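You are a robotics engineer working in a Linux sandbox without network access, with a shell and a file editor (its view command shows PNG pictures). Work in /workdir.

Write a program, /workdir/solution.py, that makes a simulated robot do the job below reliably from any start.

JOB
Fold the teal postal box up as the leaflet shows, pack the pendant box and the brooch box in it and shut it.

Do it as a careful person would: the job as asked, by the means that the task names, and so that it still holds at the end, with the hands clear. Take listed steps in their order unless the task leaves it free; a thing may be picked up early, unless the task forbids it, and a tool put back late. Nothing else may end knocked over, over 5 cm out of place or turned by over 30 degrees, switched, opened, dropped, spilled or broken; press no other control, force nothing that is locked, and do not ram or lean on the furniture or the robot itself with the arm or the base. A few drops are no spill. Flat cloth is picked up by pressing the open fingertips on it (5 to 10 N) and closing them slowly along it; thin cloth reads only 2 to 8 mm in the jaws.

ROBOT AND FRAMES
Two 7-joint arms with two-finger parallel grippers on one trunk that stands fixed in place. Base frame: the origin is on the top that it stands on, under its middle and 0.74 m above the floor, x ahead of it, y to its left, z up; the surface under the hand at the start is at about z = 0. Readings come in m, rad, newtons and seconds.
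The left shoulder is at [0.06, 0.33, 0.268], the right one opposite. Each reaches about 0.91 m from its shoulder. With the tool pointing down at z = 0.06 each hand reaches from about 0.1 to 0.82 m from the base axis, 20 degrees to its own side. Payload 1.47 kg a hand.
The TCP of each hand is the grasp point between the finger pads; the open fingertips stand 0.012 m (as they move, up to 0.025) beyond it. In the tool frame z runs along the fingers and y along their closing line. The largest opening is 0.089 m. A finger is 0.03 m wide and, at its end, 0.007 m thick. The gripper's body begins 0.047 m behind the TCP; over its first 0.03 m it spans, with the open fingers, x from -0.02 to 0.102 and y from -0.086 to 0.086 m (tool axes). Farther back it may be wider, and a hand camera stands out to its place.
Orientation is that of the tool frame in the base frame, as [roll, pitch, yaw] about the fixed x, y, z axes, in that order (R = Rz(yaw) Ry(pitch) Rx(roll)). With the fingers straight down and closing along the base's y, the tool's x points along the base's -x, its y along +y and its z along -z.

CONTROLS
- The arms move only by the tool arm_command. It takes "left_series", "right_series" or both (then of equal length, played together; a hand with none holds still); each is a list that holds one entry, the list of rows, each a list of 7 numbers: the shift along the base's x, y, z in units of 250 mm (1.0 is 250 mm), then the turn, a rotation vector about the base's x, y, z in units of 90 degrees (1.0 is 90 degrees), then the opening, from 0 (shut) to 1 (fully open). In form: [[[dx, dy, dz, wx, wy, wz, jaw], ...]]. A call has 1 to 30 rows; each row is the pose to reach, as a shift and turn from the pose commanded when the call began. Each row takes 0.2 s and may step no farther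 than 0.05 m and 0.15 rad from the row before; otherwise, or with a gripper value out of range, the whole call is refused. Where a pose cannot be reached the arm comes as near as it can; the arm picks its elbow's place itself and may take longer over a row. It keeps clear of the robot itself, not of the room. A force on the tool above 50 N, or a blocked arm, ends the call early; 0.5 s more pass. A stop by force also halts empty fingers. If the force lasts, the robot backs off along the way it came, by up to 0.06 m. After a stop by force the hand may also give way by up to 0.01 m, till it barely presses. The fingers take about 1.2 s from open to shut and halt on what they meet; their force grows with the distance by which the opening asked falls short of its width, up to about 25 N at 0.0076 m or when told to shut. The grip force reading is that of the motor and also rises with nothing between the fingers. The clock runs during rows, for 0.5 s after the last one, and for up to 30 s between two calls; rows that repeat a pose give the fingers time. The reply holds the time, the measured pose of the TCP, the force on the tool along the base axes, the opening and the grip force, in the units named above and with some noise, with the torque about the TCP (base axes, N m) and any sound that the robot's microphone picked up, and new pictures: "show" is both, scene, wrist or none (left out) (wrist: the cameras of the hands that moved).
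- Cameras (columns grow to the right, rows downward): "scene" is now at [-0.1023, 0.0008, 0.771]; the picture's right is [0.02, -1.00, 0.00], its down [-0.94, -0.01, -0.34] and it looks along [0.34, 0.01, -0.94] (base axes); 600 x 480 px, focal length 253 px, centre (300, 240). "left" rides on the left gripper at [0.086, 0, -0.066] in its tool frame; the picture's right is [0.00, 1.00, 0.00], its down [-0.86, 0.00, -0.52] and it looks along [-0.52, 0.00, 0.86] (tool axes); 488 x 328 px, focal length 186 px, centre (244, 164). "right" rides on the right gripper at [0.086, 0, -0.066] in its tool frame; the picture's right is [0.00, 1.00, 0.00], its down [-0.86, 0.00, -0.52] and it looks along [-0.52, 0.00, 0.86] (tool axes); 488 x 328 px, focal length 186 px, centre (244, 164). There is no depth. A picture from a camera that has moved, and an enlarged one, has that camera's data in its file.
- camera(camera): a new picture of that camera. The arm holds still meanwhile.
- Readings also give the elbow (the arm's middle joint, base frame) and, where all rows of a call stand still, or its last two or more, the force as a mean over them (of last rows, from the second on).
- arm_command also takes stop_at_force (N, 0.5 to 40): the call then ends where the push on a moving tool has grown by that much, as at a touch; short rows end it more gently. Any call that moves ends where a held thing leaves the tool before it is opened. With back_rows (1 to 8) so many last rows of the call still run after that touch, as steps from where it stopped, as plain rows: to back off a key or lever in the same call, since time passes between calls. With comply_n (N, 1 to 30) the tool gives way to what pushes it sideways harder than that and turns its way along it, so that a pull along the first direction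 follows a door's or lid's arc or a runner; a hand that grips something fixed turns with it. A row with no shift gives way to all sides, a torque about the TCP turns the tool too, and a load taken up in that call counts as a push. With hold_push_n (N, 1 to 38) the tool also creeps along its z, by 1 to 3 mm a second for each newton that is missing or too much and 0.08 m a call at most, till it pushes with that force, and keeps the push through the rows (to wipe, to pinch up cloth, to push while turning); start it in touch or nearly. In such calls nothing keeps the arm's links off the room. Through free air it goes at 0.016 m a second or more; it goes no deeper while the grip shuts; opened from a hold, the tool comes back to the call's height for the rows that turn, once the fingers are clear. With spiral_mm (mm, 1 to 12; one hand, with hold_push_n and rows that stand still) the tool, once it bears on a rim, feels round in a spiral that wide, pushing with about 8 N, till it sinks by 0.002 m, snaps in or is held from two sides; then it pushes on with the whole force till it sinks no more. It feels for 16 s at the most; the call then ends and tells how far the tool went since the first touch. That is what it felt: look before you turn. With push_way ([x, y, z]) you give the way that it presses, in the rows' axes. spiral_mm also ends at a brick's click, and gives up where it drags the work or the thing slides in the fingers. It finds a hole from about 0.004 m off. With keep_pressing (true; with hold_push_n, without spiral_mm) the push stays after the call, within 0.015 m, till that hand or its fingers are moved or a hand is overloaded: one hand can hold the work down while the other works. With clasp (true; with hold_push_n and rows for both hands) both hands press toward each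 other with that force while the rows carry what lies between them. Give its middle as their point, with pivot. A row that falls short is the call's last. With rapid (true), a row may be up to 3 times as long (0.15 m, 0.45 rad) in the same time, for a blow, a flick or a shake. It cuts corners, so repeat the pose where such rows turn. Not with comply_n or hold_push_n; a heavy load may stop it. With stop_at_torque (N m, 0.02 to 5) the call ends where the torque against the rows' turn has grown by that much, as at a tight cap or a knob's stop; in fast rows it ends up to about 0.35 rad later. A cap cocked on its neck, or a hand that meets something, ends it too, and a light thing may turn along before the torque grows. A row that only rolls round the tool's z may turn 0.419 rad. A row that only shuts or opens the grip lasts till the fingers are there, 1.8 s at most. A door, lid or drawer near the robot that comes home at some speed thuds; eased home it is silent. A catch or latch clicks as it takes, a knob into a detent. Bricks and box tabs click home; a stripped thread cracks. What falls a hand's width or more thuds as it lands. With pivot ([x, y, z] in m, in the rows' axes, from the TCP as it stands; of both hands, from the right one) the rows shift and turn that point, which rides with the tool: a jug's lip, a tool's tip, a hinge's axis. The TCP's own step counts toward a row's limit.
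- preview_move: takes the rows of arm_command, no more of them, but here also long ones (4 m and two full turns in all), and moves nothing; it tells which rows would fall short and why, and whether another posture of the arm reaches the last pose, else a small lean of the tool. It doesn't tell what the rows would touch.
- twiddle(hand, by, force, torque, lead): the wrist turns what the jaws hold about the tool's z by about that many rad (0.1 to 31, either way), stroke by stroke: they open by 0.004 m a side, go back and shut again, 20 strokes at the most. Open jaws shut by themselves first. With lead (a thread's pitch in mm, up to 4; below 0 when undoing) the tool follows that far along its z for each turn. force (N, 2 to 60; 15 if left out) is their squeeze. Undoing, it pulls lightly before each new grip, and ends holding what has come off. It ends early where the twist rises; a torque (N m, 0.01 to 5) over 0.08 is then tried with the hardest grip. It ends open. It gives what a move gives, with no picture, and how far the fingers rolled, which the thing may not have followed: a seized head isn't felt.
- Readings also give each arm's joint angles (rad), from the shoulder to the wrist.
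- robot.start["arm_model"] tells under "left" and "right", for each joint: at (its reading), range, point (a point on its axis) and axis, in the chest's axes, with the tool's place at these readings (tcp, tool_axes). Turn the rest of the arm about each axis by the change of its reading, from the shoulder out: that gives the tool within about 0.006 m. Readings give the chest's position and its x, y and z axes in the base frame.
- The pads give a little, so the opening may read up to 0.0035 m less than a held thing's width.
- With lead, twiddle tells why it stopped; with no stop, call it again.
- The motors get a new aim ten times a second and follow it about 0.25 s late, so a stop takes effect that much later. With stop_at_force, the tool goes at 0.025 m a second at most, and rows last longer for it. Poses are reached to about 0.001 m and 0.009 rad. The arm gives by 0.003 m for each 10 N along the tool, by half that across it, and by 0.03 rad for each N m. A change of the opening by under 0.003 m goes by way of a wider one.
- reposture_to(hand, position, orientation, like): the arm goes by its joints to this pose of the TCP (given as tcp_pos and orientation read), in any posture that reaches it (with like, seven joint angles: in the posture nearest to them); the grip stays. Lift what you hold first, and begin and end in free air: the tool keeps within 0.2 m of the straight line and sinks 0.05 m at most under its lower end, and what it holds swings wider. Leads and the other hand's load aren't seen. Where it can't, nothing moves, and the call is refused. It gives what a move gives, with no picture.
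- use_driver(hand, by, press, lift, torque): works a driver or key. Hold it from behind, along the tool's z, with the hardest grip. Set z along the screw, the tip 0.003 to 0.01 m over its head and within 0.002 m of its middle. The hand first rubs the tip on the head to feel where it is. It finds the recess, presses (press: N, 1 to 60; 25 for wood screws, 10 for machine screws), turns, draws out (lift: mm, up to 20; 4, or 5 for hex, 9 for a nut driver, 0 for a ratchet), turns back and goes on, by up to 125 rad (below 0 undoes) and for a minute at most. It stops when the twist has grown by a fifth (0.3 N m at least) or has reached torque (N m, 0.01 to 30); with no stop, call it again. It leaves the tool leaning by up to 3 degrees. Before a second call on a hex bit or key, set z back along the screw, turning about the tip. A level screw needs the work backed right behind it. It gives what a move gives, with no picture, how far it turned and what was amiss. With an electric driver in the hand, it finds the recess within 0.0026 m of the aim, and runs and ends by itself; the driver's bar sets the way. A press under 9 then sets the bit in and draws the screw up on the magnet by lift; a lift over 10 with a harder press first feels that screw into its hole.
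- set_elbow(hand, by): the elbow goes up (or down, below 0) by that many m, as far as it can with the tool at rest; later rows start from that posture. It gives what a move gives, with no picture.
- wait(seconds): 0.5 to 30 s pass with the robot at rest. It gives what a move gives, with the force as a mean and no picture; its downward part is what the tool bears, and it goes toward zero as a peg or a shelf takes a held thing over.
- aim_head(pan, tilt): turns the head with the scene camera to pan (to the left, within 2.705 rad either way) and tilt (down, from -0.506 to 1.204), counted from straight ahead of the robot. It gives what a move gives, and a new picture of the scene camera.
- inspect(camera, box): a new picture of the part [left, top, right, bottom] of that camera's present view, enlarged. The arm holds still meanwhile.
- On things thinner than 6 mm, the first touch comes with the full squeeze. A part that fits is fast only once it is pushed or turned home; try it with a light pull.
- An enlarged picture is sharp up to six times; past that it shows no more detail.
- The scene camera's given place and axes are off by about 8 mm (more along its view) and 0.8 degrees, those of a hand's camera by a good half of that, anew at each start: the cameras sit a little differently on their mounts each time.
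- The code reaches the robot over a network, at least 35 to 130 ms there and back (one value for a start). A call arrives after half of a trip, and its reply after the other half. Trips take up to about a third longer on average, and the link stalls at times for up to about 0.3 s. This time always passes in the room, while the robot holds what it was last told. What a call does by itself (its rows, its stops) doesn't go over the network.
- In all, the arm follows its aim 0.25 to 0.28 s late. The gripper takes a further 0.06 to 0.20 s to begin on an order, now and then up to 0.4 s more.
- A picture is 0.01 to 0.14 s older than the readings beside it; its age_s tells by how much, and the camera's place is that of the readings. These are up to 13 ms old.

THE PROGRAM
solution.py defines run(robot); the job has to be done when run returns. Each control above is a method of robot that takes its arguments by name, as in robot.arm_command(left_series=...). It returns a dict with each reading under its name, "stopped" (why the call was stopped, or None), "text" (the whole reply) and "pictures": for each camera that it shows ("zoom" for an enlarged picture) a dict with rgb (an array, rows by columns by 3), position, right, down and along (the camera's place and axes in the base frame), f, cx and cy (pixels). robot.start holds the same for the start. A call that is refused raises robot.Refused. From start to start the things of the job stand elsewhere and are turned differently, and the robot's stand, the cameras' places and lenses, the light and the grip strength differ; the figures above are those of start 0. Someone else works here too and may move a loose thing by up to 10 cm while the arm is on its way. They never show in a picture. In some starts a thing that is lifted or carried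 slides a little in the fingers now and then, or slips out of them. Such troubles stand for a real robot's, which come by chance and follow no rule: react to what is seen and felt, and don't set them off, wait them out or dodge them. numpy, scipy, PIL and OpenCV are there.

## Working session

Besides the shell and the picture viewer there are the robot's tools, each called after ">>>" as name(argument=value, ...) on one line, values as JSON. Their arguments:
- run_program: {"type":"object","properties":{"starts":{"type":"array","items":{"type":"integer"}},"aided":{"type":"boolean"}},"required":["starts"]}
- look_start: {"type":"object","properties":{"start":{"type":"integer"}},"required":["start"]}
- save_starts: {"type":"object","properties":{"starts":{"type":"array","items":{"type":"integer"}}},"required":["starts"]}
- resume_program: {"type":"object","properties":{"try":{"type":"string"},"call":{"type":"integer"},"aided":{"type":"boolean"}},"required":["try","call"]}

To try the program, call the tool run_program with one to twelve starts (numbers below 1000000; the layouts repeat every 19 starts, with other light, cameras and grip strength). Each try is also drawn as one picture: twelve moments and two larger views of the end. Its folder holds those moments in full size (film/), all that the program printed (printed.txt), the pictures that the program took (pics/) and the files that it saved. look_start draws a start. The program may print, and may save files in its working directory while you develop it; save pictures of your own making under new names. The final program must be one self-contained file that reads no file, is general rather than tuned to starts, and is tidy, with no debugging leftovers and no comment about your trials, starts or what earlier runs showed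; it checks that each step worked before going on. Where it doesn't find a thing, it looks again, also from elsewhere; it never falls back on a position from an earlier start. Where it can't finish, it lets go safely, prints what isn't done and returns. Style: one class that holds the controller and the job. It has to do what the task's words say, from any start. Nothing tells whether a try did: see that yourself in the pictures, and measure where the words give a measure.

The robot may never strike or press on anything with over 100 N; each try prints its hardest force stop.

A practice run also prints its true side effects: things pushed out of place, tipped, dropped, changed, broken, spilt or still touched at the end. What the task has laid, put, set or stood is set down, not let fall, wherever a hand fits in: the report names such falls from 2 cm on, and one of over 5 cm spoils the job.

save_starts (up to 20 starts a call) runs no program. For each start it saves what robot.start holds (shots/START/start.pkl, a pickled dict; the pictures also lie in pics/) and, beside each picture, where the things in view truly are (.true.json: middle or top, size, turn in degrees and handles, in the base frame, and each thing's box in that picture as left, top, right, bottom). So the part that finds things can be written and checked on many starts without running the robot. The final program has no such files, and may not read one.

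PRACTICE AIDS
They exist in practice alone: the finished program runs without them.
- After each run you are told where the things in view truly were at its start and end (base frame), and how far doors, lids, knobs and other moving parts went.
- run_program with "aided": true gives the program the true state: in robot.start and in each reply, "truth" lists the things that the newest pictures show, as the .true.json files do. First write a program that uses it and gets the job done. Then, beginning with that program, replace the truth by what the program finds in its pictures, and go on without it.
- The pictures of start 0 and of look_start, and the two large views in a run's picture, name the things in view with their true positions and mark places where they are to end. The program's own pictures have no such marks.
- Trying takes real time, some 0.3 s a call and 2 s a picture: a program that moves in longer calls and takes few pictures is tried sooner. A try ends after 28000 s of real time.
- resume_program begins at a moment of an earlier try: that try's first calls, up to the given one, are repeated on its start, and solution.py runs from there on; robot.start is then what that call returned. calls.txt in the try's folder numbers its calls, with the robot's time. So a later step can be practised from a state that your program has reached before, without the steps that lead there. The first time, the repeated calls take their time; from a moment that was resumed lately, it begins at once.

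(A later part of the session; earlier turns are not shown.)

```bash
cd /workdir && cat src/i_job.py src/z_dev.py
```

```text
    # Looking

    def views(self, cameras=('scene', *HANDS)):
        return [self.see(camera) for camera in cameras]

    def head_view(self, pan):
        return self.see('scene', self.call('aim_head', pan=pan, tilt=1.2)['pictures']['scene'])

    def look(self, thing=BOX, shapes=(), **cameras):
        """Bring a thing's pose up to date, if need be by searching from elsewhere.

        Gives how far it is from where it was thought to be; no end far if the arms had to move.
        """
        thought = self.poses[thing]
        if self.find(thing, self.views(**cameras), shapes):
            return np.inf if thought is None else pose_distance(thought, self.poses[thing])
        for skip in range(0, 10, 2):
            self.rest(skip)
            views = [self.head_view(pan) for pan in ((0.6, -0.6, 0.0) if skip else (0.0,))]
            if self.find(thing, views + self.views(HANDS), shapes):
                return np.inf
        raise Setback(f'the {thing} is not to be seen')

    def survey(self):
        """Find the table, the walls, the leaflet and the things; gives the views taken."""
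        pictures = [self.robot.start['pictures']['scene'],
                    self.call('aim_head', pan=0.0, tilt=1.2)['pictures']['scene']]
        for _ in range(2):
            views = [self.see('scene', picture) for picture in pictures]
            self.find_table(views)
        self.find(BOX, views)
        self.find_leaflet(views)
        if self.leaflet is None:
            views += [self.head_view(pan) for pan in (2.2, 1.0, -2.2, -1.0, 0.0)]
            self.find_leaflet(views)
        for item in ITEMS:
            self.find(item, views)
        self.rest()
        if self.pose is None:
            self.look()
        return views

    def calibrate(self, overview):
        """Learn how the cameras sit on their mounts, from views of the blank from all sides."""
        for _ in range(3):
            views = [self.see('scene')]
            for hand, (side, height) in itertools.product(HANDS, ((0, 80), (120, 240), (240, 140))):
                paths = [[way((u, v, height), tool(side + aside), OPEN)]
                         for u, v in ((0, 50), (0, 130), (0, -30), (80, 50), (-80, 50))
                         for aside in (0, 35, -35)]
                task = Task('view', [Option(None, path, None) for path in paths], [self.folds], False)
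                plan = self.rate(task, self.pose[None], 30, [hand])[1][0]
                if plan and self.approach(plan.postures, plan.balls):
                    views.append(self.see(hand))
            self.rest()
            views = [self.masked(view, BOX) for view in (*views, self.see('scene'))]
            fit = self.refine(BOX, views, self.pose, cameras=list(self.mounts),
                              reaches=(24, 12, 8, 5, 3, 2))
            self.dev('calibrated', fit)
            if fit.quality > 0.7:
                self.note(BOX, fit.pose)
                self.find_table([*overview, views[-1]])
                self.find_leaflet([*overview, views[-1]])
                return
            self.mounts = {camera: np.zeros(6) for camera in self.mounts}
            self.look()
        raise Setback('the cameras do not agree on where the blank is')

    # Moving the small boxes

    @staticmethod
    def item_grips(item, lean, lengthwise, off_middle):
        """Ways to take a small box, with the width that each one grips."""
        width = ITEMS[item][lengthwise]
        return [(way((*(off_middle - lean / 5) * ray(camera + behind), 4 + 15 * sin(lean)),
                     tool(camera, camera + behind, lean), min(width + 24, OPEN)), width)
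                for camera in np.array([90, 270]) - 90 * lengthwise
                for behind in ((0, 180) if lean else (0,))]

    @staticmethod
    def errand(grip, poses, heights, base):
        """The way from above a small box, through its poses, to above where it is set down."""
        return [lifted(placed(grip, pose), height) for pose, height in zip(
            (poses[0], poses[0], *poses, poses[-1], poses[-1]), (95, 0, *heights, base, 95))]

    def errands(self, item, kinds, spots, bearings, costs, base):
        """Plans, the best first, to take a small box to one of some spots."""
        start, ignore = self.poses[item], [item, *self.contents()]
        things = np.concatenate([self.surface(thing, pose)[::2] for thing, pose in self.poses.items()
                                 if thing != item and pose is not None])
        shares = np.linspace(0, 1, 20)[:, None, None]
        for kind, style in itertools.product(kinds, STYLES):
            found = []
            for hand, (grip, width) in itertools.product(HANDS, self.item_grips(item, *kind)):
                pick = [placed(point, start[None]) for point in (lifted(grip, 95), grip)]
                if self.track(hand, pick, style, ignore)[2].min() < 5:
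                    continue
                changes = wrap(bearings - np.degrees(np.arctan2(*pick[0].axes[0, 1::-1, 0])))
                changes = [change for change in (*changes, *changes - 360 * np.sign(changes))
                           if abs(change) < (100 if len(bearings) > 2 else 290)]
                cases = np.array(list(itertools.product(range(len(spots)), changes,
                                                        (0, 90, -90, 180, -180))))
                which = cases[:, 0].astype(int)
                shift = np.c_[spots[which] - start[:2], cases[:, 1]]
                aside = shift[:, [1, 0, 2]] * [1, -1, 0] * cases[:, 2:]
                poses = start + shares * shift + np.sin(np.pi * shares) * aside / (
                    np.linalg.norm(shift[:, :2], axis=1, keepdims=True) + 1)
                heights = np.zeros(poses.shape[:2])
                for level in (160, 100, 50, 46, 20, 5):
                    higher = cKDTree(np.r_[things[things[:, 2] > level, :2], [(1e4, 0)]])
                    heights[higher.query(poses[..., :2])[0] > 85] = level + 5
                first, balls, room = self.track(hand, self.errand(grip, poses, heights, base),
                                                style, ignore)
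                swept = np.array([self.box_room(self.rim(item), some, [item]) for some in poses])
                room = np.minimum(room.min(1), swept.min(0) + np.maximum(8 - swept[0], 0))
                score = (costs[which] + np.linalg.norm(np.diff(poses, axis=0), axis=2).sum(0)
                         + 3 * heights.mean(0) - 25 * np.minimum(room, 20) + 1e6 * (room < 5))
                i = score.argmin()
                if room[i] >= 5:
                    found.append(Errand(score[i], hand, first[i], balls[i], grip, width,
                                        poses[:, i], heights[:, i]))
            yield from sorted(found, key=lambda errand: errand.score)[:2]

    def transfer(self, item, kinds, spots, bearings, costs, base=0):
        """Take a small box to one of some spots, low over the table; whether a hand can."""
        for _ in range(5):
            for errand in self.errands(item, kinds, spots, bearings, costs, base):
                if self.approach({errand.hand: errand.posture}, errand.balls):
                    break
            else:
                return False
            hand, poses = errand.hand, errand.poses
            self.set_jaws(hand, errand.grip.opening)
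            if self.look(item, cameras=[hand]) < 15:
                break
        else:
            raise Setback(f'the {item} does not stay in its place')
        poses = poses + np.linspace(pose_change(poses[0], self.poses[item]), 0, len(poses))
        path = self.errand(errand.grip, poses, errand.heights, base)
        shut = [point._replace(opening=0) for point in path]
        try:
            self.move(hand, [path[0], lifted(path[1], 25)])
            self.move(hand, path[1:2], 5, rest=1, stop_at_force=15)
            self.pinch(hand, errand.width)
            self.move(hand, shut[2:-2], 25, 6, holding=True)
            self.note(item, poses[-1])
            self.pinch(hand, errand.width)
            self.move(hand, [lifted(shut[-2], 8)], 15, holding=True)
            self.move(hand, shut[-2:-1], 3, rest=2, holding=True)
            self.set_jaws(hand, errand.width + 6)
        finally:
            self.rise(hand, 100)
            self.set_jaws(hand, OPEN)
            self.look(item, cameras=[hand])
        return True

    def free_spots(self, item):
        """Spots with room for a small box, and which of them each hand reaches with ease."""
        poses = np.array(list(itertools.product(range(100, 760, 50), range(-700, 750, 50), [0.0])))
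        ring = np.array([(*65 * ray(angle), 5) for angle in range(0, 360, 45)])
        box = cKDTree(self.surface(BOX, self.pose)[:, :2])
        poses = poses[(self.box_room(ring, poses, [item]) > 10) & (box.query(poses[:, :2])[0] > 90)]
        reached = [sum(self.track(hand, [placed(way((0, 0, 4), tool(camera), 76), poses)],
                                  STYLES[0], [item])[2][:, 0] > 20
                       for camera in (0, 90, 180, 270)) > 1 for hand in HANDS]
        return poses[:, :2], np.array(reached)

    def deliver(self, item, *goal):
        """Transfer a small box; where no one hand can, by way of a spot that both reach."""
        if self.transfer(item, *goal):
            return
        spots, reached = self.free_spots(item)
        spots = spots[reached.all(0) & (np.linalg.norm(spots - self.poses[item][:2], axis=1) > 40)]
        if not (len(spots) and self.transfer(item, GRIPS, spots, BEARINGS, np.abs(spots[:, 1]))
                and self.transfer(item, *goal)):
            raise Setback(f'no hand can take the {item} where it is to go')

    def clear_away(self, item):
        """Set a small box aside, out of the space that the folding needs."""
        def remoteness(spots):
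            return np.linalg.norm(spots[..., None, :2] - [self.pose[:2], (260, 0)], axis=-1).min(-1)

        self.look(item, cameras=['scene'])
        spots, reached = self.free_spots(item)
        enough = min(380, remoteness(spots[reached.any(0)]).max() - 60)
        if remoteness(self.poses[item]) < enough:
            costs = 5 * np.maximum(480 - remoteness(spots), 0)
            order = np.argsort(costs + np.linalg.norm(spots - self.poses[item][:2], axis=1))
            best = np.concatenate([order[(mine & (remoteness(spots) > enough + 10))[order]][:15]
                                   for mine in reached])
            self.deliver(item, GRIPS, spots[best], BEARINGS, costs[best])

    def clear_table(self):
        """Set the small boxes aside, with a few tries; the job may also do without."""
        for item in ITEMS:
            for _ in range(4 * (item not in self.contents())):
                try:
                    self.clear_away(item)
                    break
                except Setback as setback:
                    print(f'  setback: {setback}')

    def pack_task(self, item, u, shape):
        paths = [[way((u, 0, z), tool(camera), 60) for z in (self.hover(shape), 7)]
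                 for camera in (0, 180)]
        options = [Option(None, path, partial(self.pack, item, u)) for path in paths]
        return Task(f'pack the {item}', options, [shape], item in self.contents())

    def pack(self, item, u, *_):
        upright = GRIPS[:1 if item == 'pendant box' else 2]
        self.deliver(item, upright, place(np.array([(u, 0, 0)]), self.pose)[:, :2],
                     self.pose[2] + np.array([0, 180]), np.zeros(1), CARD)

    # Moving the postal box

    def shift(self, stages):
        """Slide the box to a place where the hands can do the next tasks."""
        self.bad_places.append(self.pose)
        view = self.see('scene')
        for item in set(ITEMS) - set(self.contents()):
            self.check_on(item, view)
        poses, grips, graph = self.carry_map()
        count, flat = len(poses), grips[0][1].tip[2] <= CARD
        here = pose_distance(poses, self.pose).argmin()
        target = self.best_place(stages, poses, dijkstra(graph, False, here)[:count])
        if target is None:
            self.forget_setbacks()
            self.clear_table()
            raise Setback('there is no place where the next step can be done')
        print('   shift from', self.pose.round(), 'to', poses[target].round())
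        costs, onward = dijkstra(graph, False, target, return_predecessors=True)
        idle = 0
        while pose_distance(self.pose, poses[target]) > (12 if flat else 7) and idle < 3:
            before = self.pose
            detours = np.tile(pose_distance(poses, self.pose), len(grips))
            scores = np.where(detours < 45, 3 * detours + costs[count:], np.inf)
            for node in count + np.argsort(scores)[:min(np.isfinite(scores).sum(), 60)]:
                (hand, grip), leg = grips[node // count - 1], []
                while node >= count:
                    leg.append(poses[node % count])
                    node = onward[node]
                if self.carry(hand, grip, np.array(leg[len(leg) > 1:]), flat):
                    break
            else:
                raise Setback('the box cannot be carried on from here')
            if flat and self.next_task(stages[0], 7):
                return
            idle += 0.2 + (pose_distance(before, self.pose) < 10)

    def carry(self, hand, grip, leg, flat):
        """Slide the box through poses, as far as one grip allows; whether it allows any."""
        distance = pose_distance(self.pose, leg)
        if distance[-1] < 5:
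            return False
        if flat:
            # Pressed card slips under the fingers, so it is drawn in short pulls that overshoot.
            leg = leg[:max(np.cumprod(distance < 130).sum(), 1)]
            more = pose_change(self.pose, leg[-1]) * min(0.7, 25 / (distance[len(leg) - 1] + 1))
            leg = np.r_[leg, leg[-1:] + more]
        ends = [placed(point, self.pose[None]) for point in (raised(grip, self.hover()), grip)]
        first, balls, room = self.track(hand, ends + [placed(grip, pose[None]) for pose in leg],
                                        STYLES[0], self.contents())
        _, above, exits = self.track(hand, [placed(raised(grip, self.hover()), leg)], STYLES[0],
                                     self.contents())
        if room[0, :3].min() < 4:
            return False
        leg = leg[:max(np.cumprod((room[0, 2:] > 4) & (exits[:, 0] > 4)).sum(), 1)]
        if not self.approach({hand: first[0]}, np.r_[balls[0, :len(leg) + 2], above[len(leg) - 1]]):
            return False
        if self.look() > 12:
            return True
        try:
            self.go(hand, [raised(grip, self.hover()), lifted(grip, 8 if flat else 45)])
            if flat:
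                self.go(hand, [lifted(grip, -1)], 5)
                self.move(hand, [self.aim[hand]], rest=3, hold_push_n=12)
                self.move(hand, [placed(grip, pose) for pose in leg], 12, 4, hold_push_n=12)
            else:
                self.go(hand, [lifted(grip, 1)], 5, stop_at_force=12)
                self.pinch(hand, CARD)
                shut = lifted(grip, 1)._replace(opening=0)
                self.move(hand, [placed(shut, pose) for pose in leg], 16, 5, rest=1, holding=True)
                self.set_jaws(hand, grip.opening)
            self.note(BOX, self.pose + pose_change(self.pose, leg[-1]) * (0.6 if flat else 1))
        finally:
            self.rise(hand, self.hover())
            self.look()
        return True

    # The job

    def stages(self):
        """The leaflet's steps and the packing, in order; within a stage the order is free."""
        return [
            [partial(self.side_task, name) for name in SIDE],
            [partial(self.ear_task, name, which, 79) for name in SIDE for which in ('front', 'back')],
            [partial(self.straighten_task, name) for name in SIDE],
            [self.curl_task],
            [self.lock_task],
            [partial(self.ear_task, name, 'back', 84) for name in SIDE],
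            [self.back_wall_task],
            [partial(self.wing_task, name) for name in SIDE] + [self.flap_task],
            [self.lower_task],
            [partial(self.pack_task, 'pendant box', -30), partial(self.pack_task, 'brooch box', 44)],
            [self.shut_task]]

    def perform(self, task, plan):
        print(f'{task.name} with the {plan.hand} hand')
        if not self.approach(plan.postures, plan.balls):
            self.barred[plan.hand].append(plan.postures[plan.hand])
            raise Setback('the arms find no way past each other')
        if self.look() > 12:
            return
        self.tries[task.name] += 1
        try:
            plan.option.act(plan.hand, plan.option.hold)
        finally:
            self.rise(plan.hand, plan.option.path[-1].tip[2])
            if plan.option.hold:
                self.rise(OTHER[plan.hand], plan.option.hold[0].tip[2])
            self.look(BOX, task.shapes)

    def forget_setbacks(self):
        self.barred, self.bad_places = {hand: [] for hand in HANDS}, []

    def open_tasks(self, stage):
        return [task for task in (build(dict(self.folds)) for build in stage) if not task.done]

    def next_task(self, stage, least=5):
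        """An open task that can be done where the box stands, with its plan."""
        for task in self.open_tasks(stage):
            (room,), (plan,) = self.rate(task, self.pose[None], 20)
            if room > least:
                return task, plan
        return None

    def work_through(self, stages):
        """Do the first stage's tasks, each till it is seen to be done.

        One that keeps failing is tried in another posture, and then with the box elsewhere.
        """
        self.forget_setbacks()
        self.tries, here = Counter(), Counter()
        for _ in range(10 + 3 * len(stages[0])):
            if not self.open_tasks(stages[0]):
                return
            try:
                task, plan = self.next_task(stages[0]) or (None, None)
                if task is None or here[task.name] >= 4:
                    here.clear()
                    self.shift(stages)
                    continue
                here[task.name] += 1
                if here[task.name] > 1:
                    self.barred[plan.hand].append(plan.postures[plan.hand])
                self.perform(task, plan)
            except Setback as setback:
                print(f'  setback: {setback}')
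        if tasks := self.open_tasks(stages[0]):
            raise Setback('could not ' + ' and '.join(task.name for task in tasks))

    def run(self):
        stages = self.stages()
        try:
            self.calibrate(self.survey())
            self.clear_table()
            while stages:
                self.work_through(stages)
                stages.pop(0)
            print('The postal box is folded, packed and shut.')
        except Setback as setback:
            print(f'Not done: {setback}.')
        self.rest()


def run(robot):
    BoxFolder(robot).run()


SHORT = {'left side': 'ls', 'right side': 'rs', 'left front ear': 'lfe', 'right front ear': 'rfe', 'left back ear': 'lbe',
         'right back ear': 'rbe', 'front wall': 'fw', 'wall top': 'wt', 'inner wall': 'iw', 'back wall': 'bw', 'lid': 'lid',
         'left wing': 'lw', 'right wing': 'rw', 'flap': 'fl'}
import builtins, os
LOG = open('log.txt', 'w')
def log(*a, show=False):
    builtins.print(*a, file=LOG, flush=True)
    if show: builtins.print(*a)
SEEN = Counter()
def print(*a):
    SEEN[str(a[0])[:50]] += 1
    log(*a, show=' with the ' not in str(a[0]) and 'shift' not in str(a[0]) and SEEN[str(a[0])[:50]] < 3)
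_call = BoxFolder.call
def call(self, control, **arguments):
    reply = _call(self, control, **arguments)
    self.count = getattr(self, 'count', 0) + 1
    if not hasattr(self, 'truth'): self.truth = {}
    if control not in ('camera', 'aim_head'): self.truth = {}
    for t in reply.get('truth') or []:
        if control in ('camera', 'aim_head'):
            self.truth[t['name'].replace('teal postal box', '').strip().replace('lid ', '') or BOX] = t
    if reply.get('stopped'):
        log('   STOP', self.count, reply['stopped'][:70], self.reading['left_force'], self.reading['right_force'], show='held thing' not in reply['stopped'])
    for line in reply['text'].split('\n'):
        if 'heard' in line or 'out of reach' in line: log('   !', self.count, line[:120], show='click' not in line)
    if control == 'arm_command' and self.pose is not None:
        h = 'left' if 'left_series' in arguments else 'right'
        builtins.print(self.count, h[0], self.tip(h), f'w{self.measured(h).opening:.0f}', self.force('left'), self.force('right'), ' '.join(f'{x:.2f}' for x in self.joints(h)[0]), file=TRACE, flush=True)
    if control in ('arm_command', 'reposture_to') and self.leaflet is not None:
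        for h in HANDS:
            b = self.balls_now(h); c = self.room(b[None, 4:], list(ITEMS))[0]
            if c < 0: log('   tight', self.count, h, round(c), np.argmin([self.room(x[None], list(ITEMS)) for x in b[4:]]) + 4, self.measured(h).tip)
    for t in reply.get('truth') or []:
        if t['name'] == 'postal box leaflet' and self.leaflet is not None:
            now = np.r_[np.array(t['centre'][:2]) * 1000, t['yaw']]
            if np.abs(now - getattr(self, 'leaf', 0)).max() > 1.5:
                self.leaf = now; e = self.leaflet + np.r_[ray(self.leaflet[2] + 90) * 96.5, 0] - now
                log('   LEAFLET', self.count, now, 'est err', e[:2] @ spin(now[2])[:2, :2], round(wrap(e[2], 180), 1))
    if control == 'wait' and arguments['seconds'] >= 1 and 'truth' in self.robot.start and PEEK:
        T = {t['name'].replace('teal postal box', '').strip().replace('lid ', ''): t for c in ('scene', *HANDS) for t in self.robot.camera(camera=c).get('truth') or []}
        self.count += 3
        log('      peek', ' '.join(f"{SHORT[k]}={t['now']:.0f}" for k, t in T.items() if k in SHORT and abs(t['now'] - self.folds[k]) > 8))
    return reply
PEEK = True
TRACE = open('trace.txt', 'w')
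def dev(self, thing, fit):
    T = getattr(self, 'truth', {}); q, pose, folds = fit
    out = f'   [{getattr(self, "count", 0)}] {thing[:7]} q{q:.2f}'
    if pose is None: return log(out)
    out += ' %.0f,%.0f,%.0f' % tuple(pose)
    if thing in ITEMS:
        t = T.get(thing)
        if t: out += ' err %.1f %.1f %.1f' % tuple(np.r_[pose[:2] - np.array(t['centre'][:2]) * 1000, wrap(pose[2] - t['yaw'], 90)])
        return log(out)
    if BOX in T:
        yaw = T[BOX]['yaw']; flat = not T[BOX].get('tilt')
        cs = [np.array(T[k]['pivot'][:2]) * 1000 - spin(yaw)[:2, :2] @ m for k, m in
              (('back wall', (0, 64)), ('front wall', (0, -64)), ('left side', (-86.5, 0)), ('right side', (86.5, 0))) if k in T and (flat or k == 'back wall')]
        if flat: cs.append(np.array(T[BOX]['centre'][:2]) * 1000)
        else: out += f' tilt{T[BOX]["tilt"]:.0f}'
        if cs: out += ' err ' + ' '.join(f'{x:.1f}' for x in np.r_[(pose[:2] - np.mean(cs, 0)) @ spin(yaw)[:2, :2], wrap(pose[2] - yaw)])
    last = self.__dict__.setdefault('last', {})
    for k, a in folds.items():
        t = T.get(k, {}).get('now', np.nan)
        if k in SHORT and (abs(a - last.get(k, 0)) > 6 or abs(a - t) > 7):
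            out += f' {SHORT[k]}={a:.0f}' + (f'({t:.0f})' if abs(a - t) > 1.5 else '' if t == t else '?'); last[k] = a
    log(out + (' reared' if folds['reared'] else ''))
import pickle, copy
_find = BoxFolder.find
STATES = open('states.pkl', 'wb')
def find(self, thing, views, shapes=(), anywhere=True):
    keep = {k: getattr(self, k, None) for k in ('aim', 'mounts', 'greys', 'table', 'edge_heights', 'leaflet', 'poses', 'folds', 'count', 'truth')}
    keep['aim'] = {h: tuple(w) for h, w in self.aim.items()}
    keep['reading'] = {k: v for k, v in self.reading.items() if k not in ('pictures', 'truth', 'text')}
    pickle.dump((keep, thing, [v.camera for v in views], list(shapes)), STATES); STATES.flush()
    return _find(self, thing, views, shapes, anywhere)
BoxFolder.find = find
BoxFolder.call, BoxFolder.dev = call, dev
np.set_printoptions(precision=1, suppress=True, linewidth=200)
```

```bash
cd /workdir && ls runs | tail -30
```

```text
067_start7
067_start8
067_start9
068_start6
069_start18
070_start10
070_start11
070_start2
070_start9
071_start12
071_start13
071_start14
071_start16
072_start0
072_start1
072_start14
072_start17
072_start18
072_start3
073_start0
074_start0
075_start19
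075_start21
075_start23
075_start24
075_start25
075_start26
075_start27
075_start28
076_start24
```

```bash
cd /workdir && cat ed.py dev.py mkexp.py pv.py t5.py t15.py exp_a.py exp_prev.py
```

```text
"edit helpers"
def sub(f,a,b,n=1):
    s=open(f).read(); assert s.count(a)>=1,(f,a)
    if n: assert s.count(a)==n,(f,a,s.count(a))
    open(f,'w').write(s.replace(a,b))
def cut(f,a,b,new):
    s=open(f).read(); i=s.index(a); j=s.index(b,i) if b else len(s); open(f,'w').write(s[:i]+new+s[j:])
A,B,C,D,E,F,G,H,I,Z=[f'/workdir/src/{n}.py' for n in 'a_head b_class c_arms d_shape e_vision f_motion g_plan h_tasks i_job z_dev'.split()]
"offline helpers"
import glob,pickle,json,sys,time
import numpy as np
np.set_printoptions(precision=1,suppress=True,linewidth=200)
def load(extra=''):
    fs=sorted(glob.glob('/workdir/src/[a-y]*.py')); g={'__name__':'sol'}
    src=''.join(open(f).read() for f in fs); open('/tmp/sol.py','w').write(src)
    exec(compile(src,'/tmp/sol.py','exec'),g); g['BoxFolder'].dev=lambda *a:None; return g
class Fake:
    class Refused(Exception): pass
    def __init__(s,n): s.start=pickle.load(open(f'/workdir/shots/{n}/start.pkl','rb'))
def truth(n,cam='scene'):
    T=json.load(open(f'/workdir/shots/{n}/pics/000_{cam}.true.json')); T=T if isinstance(T,list) else T.get('things',T)
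    return {t['name']:t for t in T}
IDS=[i for i in range(19) if i!=15]
def sheet(ims,cols,out='/workdir/pics/a.png'):
    import cv2
    h=max(i.shape[0] for i in ims); w=max(i.shape[1] for i in ims); M=np.zeros((h*((len(ims)+cols-1)//cols),w*cols,3),np.uint8)
    for k,i in enumerate(ims): M[k//cols*h:k//cols*h+i.shape[0],k%cols*w:k%cols*w+i.shape[1]]=i if i.ndim==3 else i[...,None]
    cv2.imwrite(out,M[...,::-1])
def states(run):
    f=open(glob.glob(f'/workdir/runs/{run}*')[0]+'/states.pkl','rb'); L=[]
    try:
        while 1: L.append(pickle.load(f))
    except EOFError: return L
def restore(g,S,keep):
    import copy; keep=copy.deepcopy(keep); g.__dict__.update(keep); g.aim={h:S['Way'](*w) for h,w in keep['aim'].items()}
def pair(a,b):
    D=np.linalg.norm(a[:,None,:3]-b[None,:,:3],axis=-1)-a[:,None,3]-b[None,:,3]; i,j=np.unravel_index(D.argmin(),D.shape); return int(D.min()),int(i),int(j)
"mkexp.py RUN COUNT EXPFILE: solution.py = src + state at COUNT + experiment(g)"
from dev import *; import base64,zlib
run,count,exp=sys.argv[1],int(sys.argv[2]),sys.argv[3]
keep=[k for k,*_ in states(run) if k['count']<=count][-1]; keep.pop('truth'); keep.pop('reading'); print('state of call',keep['count'])
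src=''.join(open(f).read() for f in sorted(glob.glob('/workdir/src/*.py')))
open('/workdir/solution.py','w').write(src+f'''
import base64,zlib
def angles(g,cams=('scene',)):
    T={{t['name'].replace('teal postal box','').strip().replace('lid ','') or BOX:t for c in cams for t in g.robot.camera(camera=c).get('truth') or []}}
    return T
def run(robot):
    class R:
        start=dict(robot.start,**pickle.loads({pickle.dumps({k:Fake(int(run.split('start')[1])%19).start[k] for k in ('arm_model','chest position')})!r}))
        def __getattr__(s,k): return getattr(robot,k)
    g=BoxFolder(R()); keep=pickle.loads(zlib.decompress({zlib.compress(pickle.dumps(keep))!r}))
    g.__dict__.update(keep); g.aim={{h:Way(*w) for h,w in keep['aim'].items()}}
    experiment(g)
'''+open(exp).read())
"pv.py RUN counts... : pictures taken by these calls"
from dev import *; import cv2
d=glob.glob(f'/workdir/runs/{sys.argv[1]}*')[0]; L=open(d+'/calls.txt').read().split('\n')
P=sorted(glob.glob(d+'/pics/*.png'),key=lambda p:int(p.split('/')[-1].split('_')[0]))[3:]
M=dict(zip([int(l.split()[0]) for l in L if 'camera' in l or 'aim_head' in l],P))
ims=[cv2.imread(M[int(a)])[...,::-1] for a in sys.argv[2:]]
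sheet([i[70:398,56:544] if i.shape[0]>400 else i for i in ims],3)
"offline kinematic dry run of the planner"
from dev import *; import sys,traceback
from scipy.spatial.transform import Rotation as Rot
S=load(); W=pickle.load(open('worlds.pkl','rb')); B=S['BoxFolder']; HANDS=S['HANDS']; OTHER=S['OTHER']
class Dry(B):
    worst=(99,); task='start'
    def setq(s,h,q):
        _,_,t,a=s.links(h,q[None]); s.reading=dict(s.reading); s.reading[h+'_joint angles']=list(q); s.reading[h+'_tcp_pos']=t[0]/1000
        s.reading[h+'_orientation']=Rot.from_matrix(a[0]).as_euler('xyz'); s.reading[h+'_gripper_width']=s.aim[h].opening/1000
    def call(s,c,**k):
        s.n+=1
        if c=='reposture_to': s.setq(k['hand'],np.array(k['like']))
        return {'stopped':None,'text':''}
    def move(s,h,path,step=40,swing=7,**k):
        q=s.joints(h); s.n+=1
        for p in S['spaced']([s.aim[h],*path],60,15)[1:]:
            q,ok=s.follow(h,q,S['Way'](p.tip[None],p.axes[None],p.opening))
            b=s.balls(h,q,p.opening); I=list(S['ITEMS']); o=s.balls_now(OTHER[h]); gp=S['gap']
            c=dict(room=s.room(b[:,4:],I)[0],own=s.clearance(h,b,I)[0]+5,other=min(gp(b[0,4:17],o[4:]),gp(b[0,17:],o[4:17])),hands=gp(b[0,17:],o[17:])+12,joint=s.joint_room(h,q)[0]*100 if ok[0] else -1)
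            k=min(c,key=c.get)
            if c[k]<s.worst[0]: s.worst=(c[k],k,h,q[0],p.tip,s.task,np.argmin([s.room(x[None],I) for x in b[0,4:]])+4)
        s.aim[h]=path[-1]; s.setq(h,q[0])
    def look(s,thing=0,shapes=(),cameras=0):
        if shapes: s.folds=dict(shapes[-1])
        return 0
    def pinch(s,*a): pass
    def carry(s,h,grip,leg,flat):
        r=super().carry(h,grip,leg,flat)
        if r and flat: print('~',end='')
        return r
    def transfer(s,*a):
        r=super().transfer(*a); print('T' if r else 'x',end=''); return r
    def find(s,*a,**k): return None
    def check_on(s,*a): pass
    def see(s,*a): return None
    def hold(s,h,path,*a,**k): s.go(h,path)
    def bite(s,h,e,o,c,f): s.go(h,[S['touching'](e,o,S['tool'](c),25)]); return 0,0,0
    def force(s,h): return np.array([0,-5,0])
    def perform(s,t,p):
        o=p.option; d=lambda w:(int(np.degrees(np.arctan2(w.axes[1,0],w.axes[0,0]))),int(np.degrees(np.arccos(-w.axes[2,2].clip(-1,1)))))
        if V: print(f'{time.time()-s.t0:4.0f}s',d(o.path[0]),o.hold and (d(o.hold[1]),o.hold[1].tip[:2]),[round(q[2],1) for q in p.postures.values()],end=' ')
        s.task=t.name; super().perform(t,p); s.task='after '+t.name
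        if s.worst[0]<4: print('      !!',*s.worst); s.worst=(99,)
V='-v' in sys.argv
if not V:
    import builtins
    S['print']=lambda *a,**k: None if ' with the ' in str(a[0]) else builtins.print(' >',a[-1],end='') if 'shift' in a[0] else builtins.print(*a,**k)
for n in [int(a) for a in sys.argv[1:] if a!='-v'] or IDS:
    Dry.n=0; g=Dry(Fake(n)); g.t0=time.time(); g.__dict__.update(W[n]); print('==',n,g.pose,end='')
    try:
        g.rest()
        g.clear_table(); print(' items',[g.poses[i].round() for i in S['ITEMS']],end='')
        st=g.stages()
        while st: g.work_through(st); st.pop(0)
        print('   DONE',g.n,f'{time.time()-g.t0:.0f}s')
    except S['Setback'] as e: print('   FAILED',e,f'{time.time()-g.t0:.0f}s')
    sys.stdout.flush()
from dev import *
S=load(); globals().update({k:v for k,v in S.items() if not k.startswith('__')})
run,count,item=sys.argv[1],int(sys.argv[2]),sys.argv[3]+' box'
g=BoxFolder(Fake(int(run.split('start')[1])%19))
keep=[k for k,*_ in states(run) if k['count']<=count][-1]; restore(g,S,keep)
print(g.poses)
start=g.poses[item]
for kind in GRIPS:
  for style in STYLES:
    out=[]
    for hand,(grip,width) in itertools.product(HANDS,g.item_grips(item,*kind)):
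        pick=[placed(p,start[None]) for p in (lifted(grip,95),grip)]
        f,b,r=g.track(hand,pick,style,[item]); 
        if np.isfinite(r[0,0]): out.append((hand[0],r[0].round().tolist(),f[0].round(2).tolist()) if r.min()>0 else (hand[0],r[0].round().tolist()))
    print(kind,style,out)
spots,reached=g.free_spots(item); print(spots[reached.all(0)].tolist())
def show(g,tag,pics=False):
    T=angles(g,('scene','left','right') if pics else ('scene',))
    b=T.get(BOX)
    builtins.print(tag,' '.join(f"{SHORT[k]}={t['now']:.0f}" for k,t in T.items() if k in SHORT and SHORT[k] in 'wt iw fw bw lid fl lw rw lbe rbe'.split()),
       b and local(np.array(b['centre'])*1000,g.pose)[:2], g.tip('left'),g.tip('right'),g.force('left'),g.force('right'))
def experiment(g):
    show(g,'start',True)
    task,plan=g.next_task(g.stages()[-1]); hand=plan.hand
    entry,over,bend,guide=plan.option.act.args[0]
    g.hold(OTHER[hand],plan.option.hold,force=22,steady=True); show(g,'held',True)
    g.go(hand,entry,20,rest=2); g.go(hand,over,8); show(g,'over',True)
    g.go(hand,bend,3,2,rest=2); show(g,'bent',True)
    pts=spaced([bend[-1],*guide],2.5,2)
    for i in range(6,len(pts),6):
        try: g.go(hand,pts[i-5:i+1],2.5,2,stop_at_force=25)
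        except Setback as e: builtins.print(e); show(g,'stop',True); break
        show(g,f'g{i}',i>=30)
def experiment(g):
    hand='left'; base=g.arms['right']['points'][0]*[1,1,0]; start=g.measured(hand)
    tcp0=start.tip-start.axes[:,2]*finger_reach(start.opening); shown=0
    for w in (74,25):
      for bearing in (0,25,45,90):
        for cam in (90,0):
            out=[]
            for z in (4,20,50,100,200):
                ds=np.arange(220,70,-6)
                rows=[way(base+np.r_[d*ray(bearing),z],tool(bearing-cam),w) for d in ds]
                rows=[raised(rows[0],150)]+rows
                series=[[*(r.tip-r.axes[:,2]*finger_reach(w)-tcp0)/250,*turn_between(start.axes,r.axes)/90,w/OPEN] for r in rows]
                t=g.robot.preview_move(left_series=[np.array(series).tolist()])['text']
                if not shown: builtins.print(t[:600]); shown=1
                m=re.search(r'row (\d+)[^;]*?(body|other arm|itself|reach|limit)',t)
                if m:
                    i=int(m[1])-1; b=g.hand_balls(rows[i]); f=g.foot('right')
                    out.append(f'z{z}: d{ds[max(i-1,0)]} {m[2]} fing{gap(b[:4],f):.0f} rest{gap(b[4:],f):.0f}')
                else: out.append(f'z{z}: none')
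            builtins.print(w,bearing,cam,' | '.join(out))
```

```bash
cd /workdir && grep -n "shut the lid" -A14 runs/075_start24/log.txt | head -70; cat runs/076_start24/printed.txt | head -60
```

```text
96:shut the lid with the right hand
97-   [619] postal  q0.66 284,32,181 err 0.5 0.9 0.0
98-   STOP 633 stopped in row 23 (right hand): the force on the tool passed its limit [0.7, 1.1, 0.7] [1.6, 0.8, 1.7]
99-   [639] postal  q0.78 290,23,186 err 0.8 0.7 -0.1 wt=83(92) iw=96(87) bw=84(82) lid=55(58)
100-  setback: the right hand was stopped: stopped in row 23 (right hand): the force on the tool passed its limit at 52 N (the readings are from after the stop); the commanded pose is now the measured one
101:shut the lid with the right hand
102-   [648] postal  q0.59 292,26,8 err 0.3 1.1 180.0 wt=83(92) iw=96(87) bw=89(49) lid=59(40)
103:shut the lid with the left hand
104-   [657] postal  q0.44 317,20,10 tilt12 err 3.8 2.2 -179.8 wt=83(92) iw=96(87) bw=95(24) lid=45(85) fl=62(80) rw=87(96)
105-   [662] postal  q0.53 324,24,192 err -1.1 -0.1 0.6 wt=83(92) iw=96(87) bw=100(37) lid=37(49) fl=64(54) lw=90(96) rw=99(96)
106:shut the lid with the right hand
107-   [669] postal  q0.62 323,23,191 err 0.1 0.8 -0.2 wt=83(92) iw=96(87) lid=40(49) fl=58(54)
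108-      peek wt=92 iw=87 bw=34
109-   [693] postal  q0.73 324,21,191 err -0.0 0.9 -0.3 wt=83(92) iw=96(87) bw=34 lid=48 lw=101(95)
110-   shift from [324.  21. 191.] to [299.  21. 181.]
111-   [699] postal  q0.78 325,21,191 err -1.3 1.0 -0.4 wt=83(92) iw=96(87) lw=104(95)
112-   [708] postal  q0.70 301,21,181 err -1.5 0.7 -0.1 wt=83(92) iw=96(87)
113:shut the lid with the right hand
114-   [714] postal  q0.69 299,22,181 err 0.1 0.7 0.0 wt=83(92) iw=96(87)
115-   STOP 724 stopped in row 20 (right hand): the force on the tool passed its limit [-0.2, 1.8, 3.4] [-1.5, -4.1, 4.7]
116-   [730] postal  q0.76 305,27,186 err 0.6 0.5 0.1 wt=83(92) iw=96(87) bw=72(71) lid=58 lbe=111(124) lw=98(94) rbe=98(124)
117-  setback: the right hand was stopped: stopped in row 20 (right hand): the force on the tool passed its limit at 53 N (the readings are from after the stop); the commanded pose is now the measured one
118:shut the lid with the right hand
119-   [735] postal  q0.63 305,28,7 err 0.5 1.3 179.7 wt=83(92) iw=96(87) bw=87(46) lid=93(50) lbe=111(89) lw=102(94) rbe=98(87)
120:shut the lid with the left hand
121-   [740] postal  q0.32 280,-7,-18 err 3.7 34.0 -178.8 wt=83(92) iw=96(87) bw=35(18) lid=83(75) lbe=116(88) lw=90(94) rbe=98(87)
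122-   [745] postal  q0.48 296,23,163 err 1.4 1.5 -0.5 wt=83(92) iw=96(87) bw=68(32) lid=58(49) lbe=107(88) lw=96(94) rbe=94(87)
123-   [752] postal  q0.54 297,23,163 err 0.7 1.3 -0.3 wt=83(92) iw=96(87) bw=101(32) lid=76(49) lbe=112(88) rbe=99(87) rw=90(95)
124:shut the lid with the right hand
125-   [757] postal  q0.58 297,23,163 err 0.1 1.2 -0.4 wt=83(92) iw=96(87) bw=74(32) lid=106(49) lbe=112(88) rbe=97(87) rw=97(95)
126-      peek wt=92 iw=87 lbe=88 rbe=87 bw=28 lid=48
127-   [781] postal  q0.76 298,22,163 err 1.3 0.5 -0.5 wt=83(92) iw=96(87) bw=28? lid=48 lbe=93(88) rbe=87 rw=102(95)
128-   shift from [298.  22. 163.] to [298.  -3. 153.]
129-   [787] postal  q0.73 300,21,163 err -1.4 1.0 -0.2 wt=83(92) iw=96(87) rw=95
130-   [796] postal  q0.66 299,-4,152 err -1.4 1.1 0.3 wt=83(92) iw=96(87)
131:shut the lid with the right hand
132-   [803] postal  q0.72 298,-3,153 err 0.4 0.9 0.7 wt=83(92) iw=96(87)
133-   STOP 814 stopped in row 23 (right hand): the force on the tool passed its limit [-1.3, 2.4, 5.7] [-1.9, -2.6, 4.8]
134-   [820] postal  q0.75 308,5,161 err 0.9 0.8 0.7 wt=83(92) iw=96(87) bw=64(62) lid=62(63) lbe=102(104) rbe=93(104)
135-  setback: the right hand was stopped: stopped in row 23 (right hand): the force on the tool passed its limit at 57 N (the readings are from after the stop); the commanded pose is now the measured one
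136:shut the lid with the right hand
137-   [825] postal  q0.59 310,7,162 err 0.2 1.0 -0.3 wt=83(92) iw=96(87) bw=42(39) lid=64(49) lbe=96(89) rw=103(94)
138-      peek wt=92 iw=88 lbe=88 bw=18
139-   [849] postal  q0.74 310,5,162 err 1.2 1.2 -0.0 wt=83(92) iw=96(88) bw=19 lid=54 fl=64(58) rbe=86
140:shut the lid with the right hand
141-   [855] postal  q0.69 311,5,162 err 0.4 0.9 -0.1 wt=83(92) iw=96(88) fl=58
142-      peek wt=91 fl=81 iw=88 lw=135 lid=97 rw=135 lbe=172 rbe=172 bw=81
143-   [879] postal  q0.82 312,5,163 err 1.0 0.8 0.7 wt=83(91) iw=96(88) bw=42(40) lid=62(64) lbe=105(104) rbe=92(104)
144:Not done: could not shut the lid.
start lw=0 lbe=0 lid=0 bw=-0 fl=0 rw=0 rbe=-0 fw=0 [147.9  26.9] [ 25.4 -71.  131.9] [-48.2 189.3 185.6] [ 0.3 -0.4 -0.8] [-0.5 -0.6 -0.1]
Traceback (most recent call last):
  File "solution.py", line 2049, in run
    experiment(g)
    ~~~~~~~~~~^^^
  File "solution.py", line 2059, in experiment
    g.hold(OTHER[hand],plan.option.hold,force=22,steady=True); show(g,'held',True)
    ~~~~~~^^^^^^^^^^^^^^^^^^^^^^^^^^^^^^^^^^^^^^^^^^^^^^^^^^^
  File "solution.py", line 1210, in hold
    raise Setback(f'the {hand} hand does not hold the box down')
<run_path>.Setback: the left hand does not hold the box down
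```

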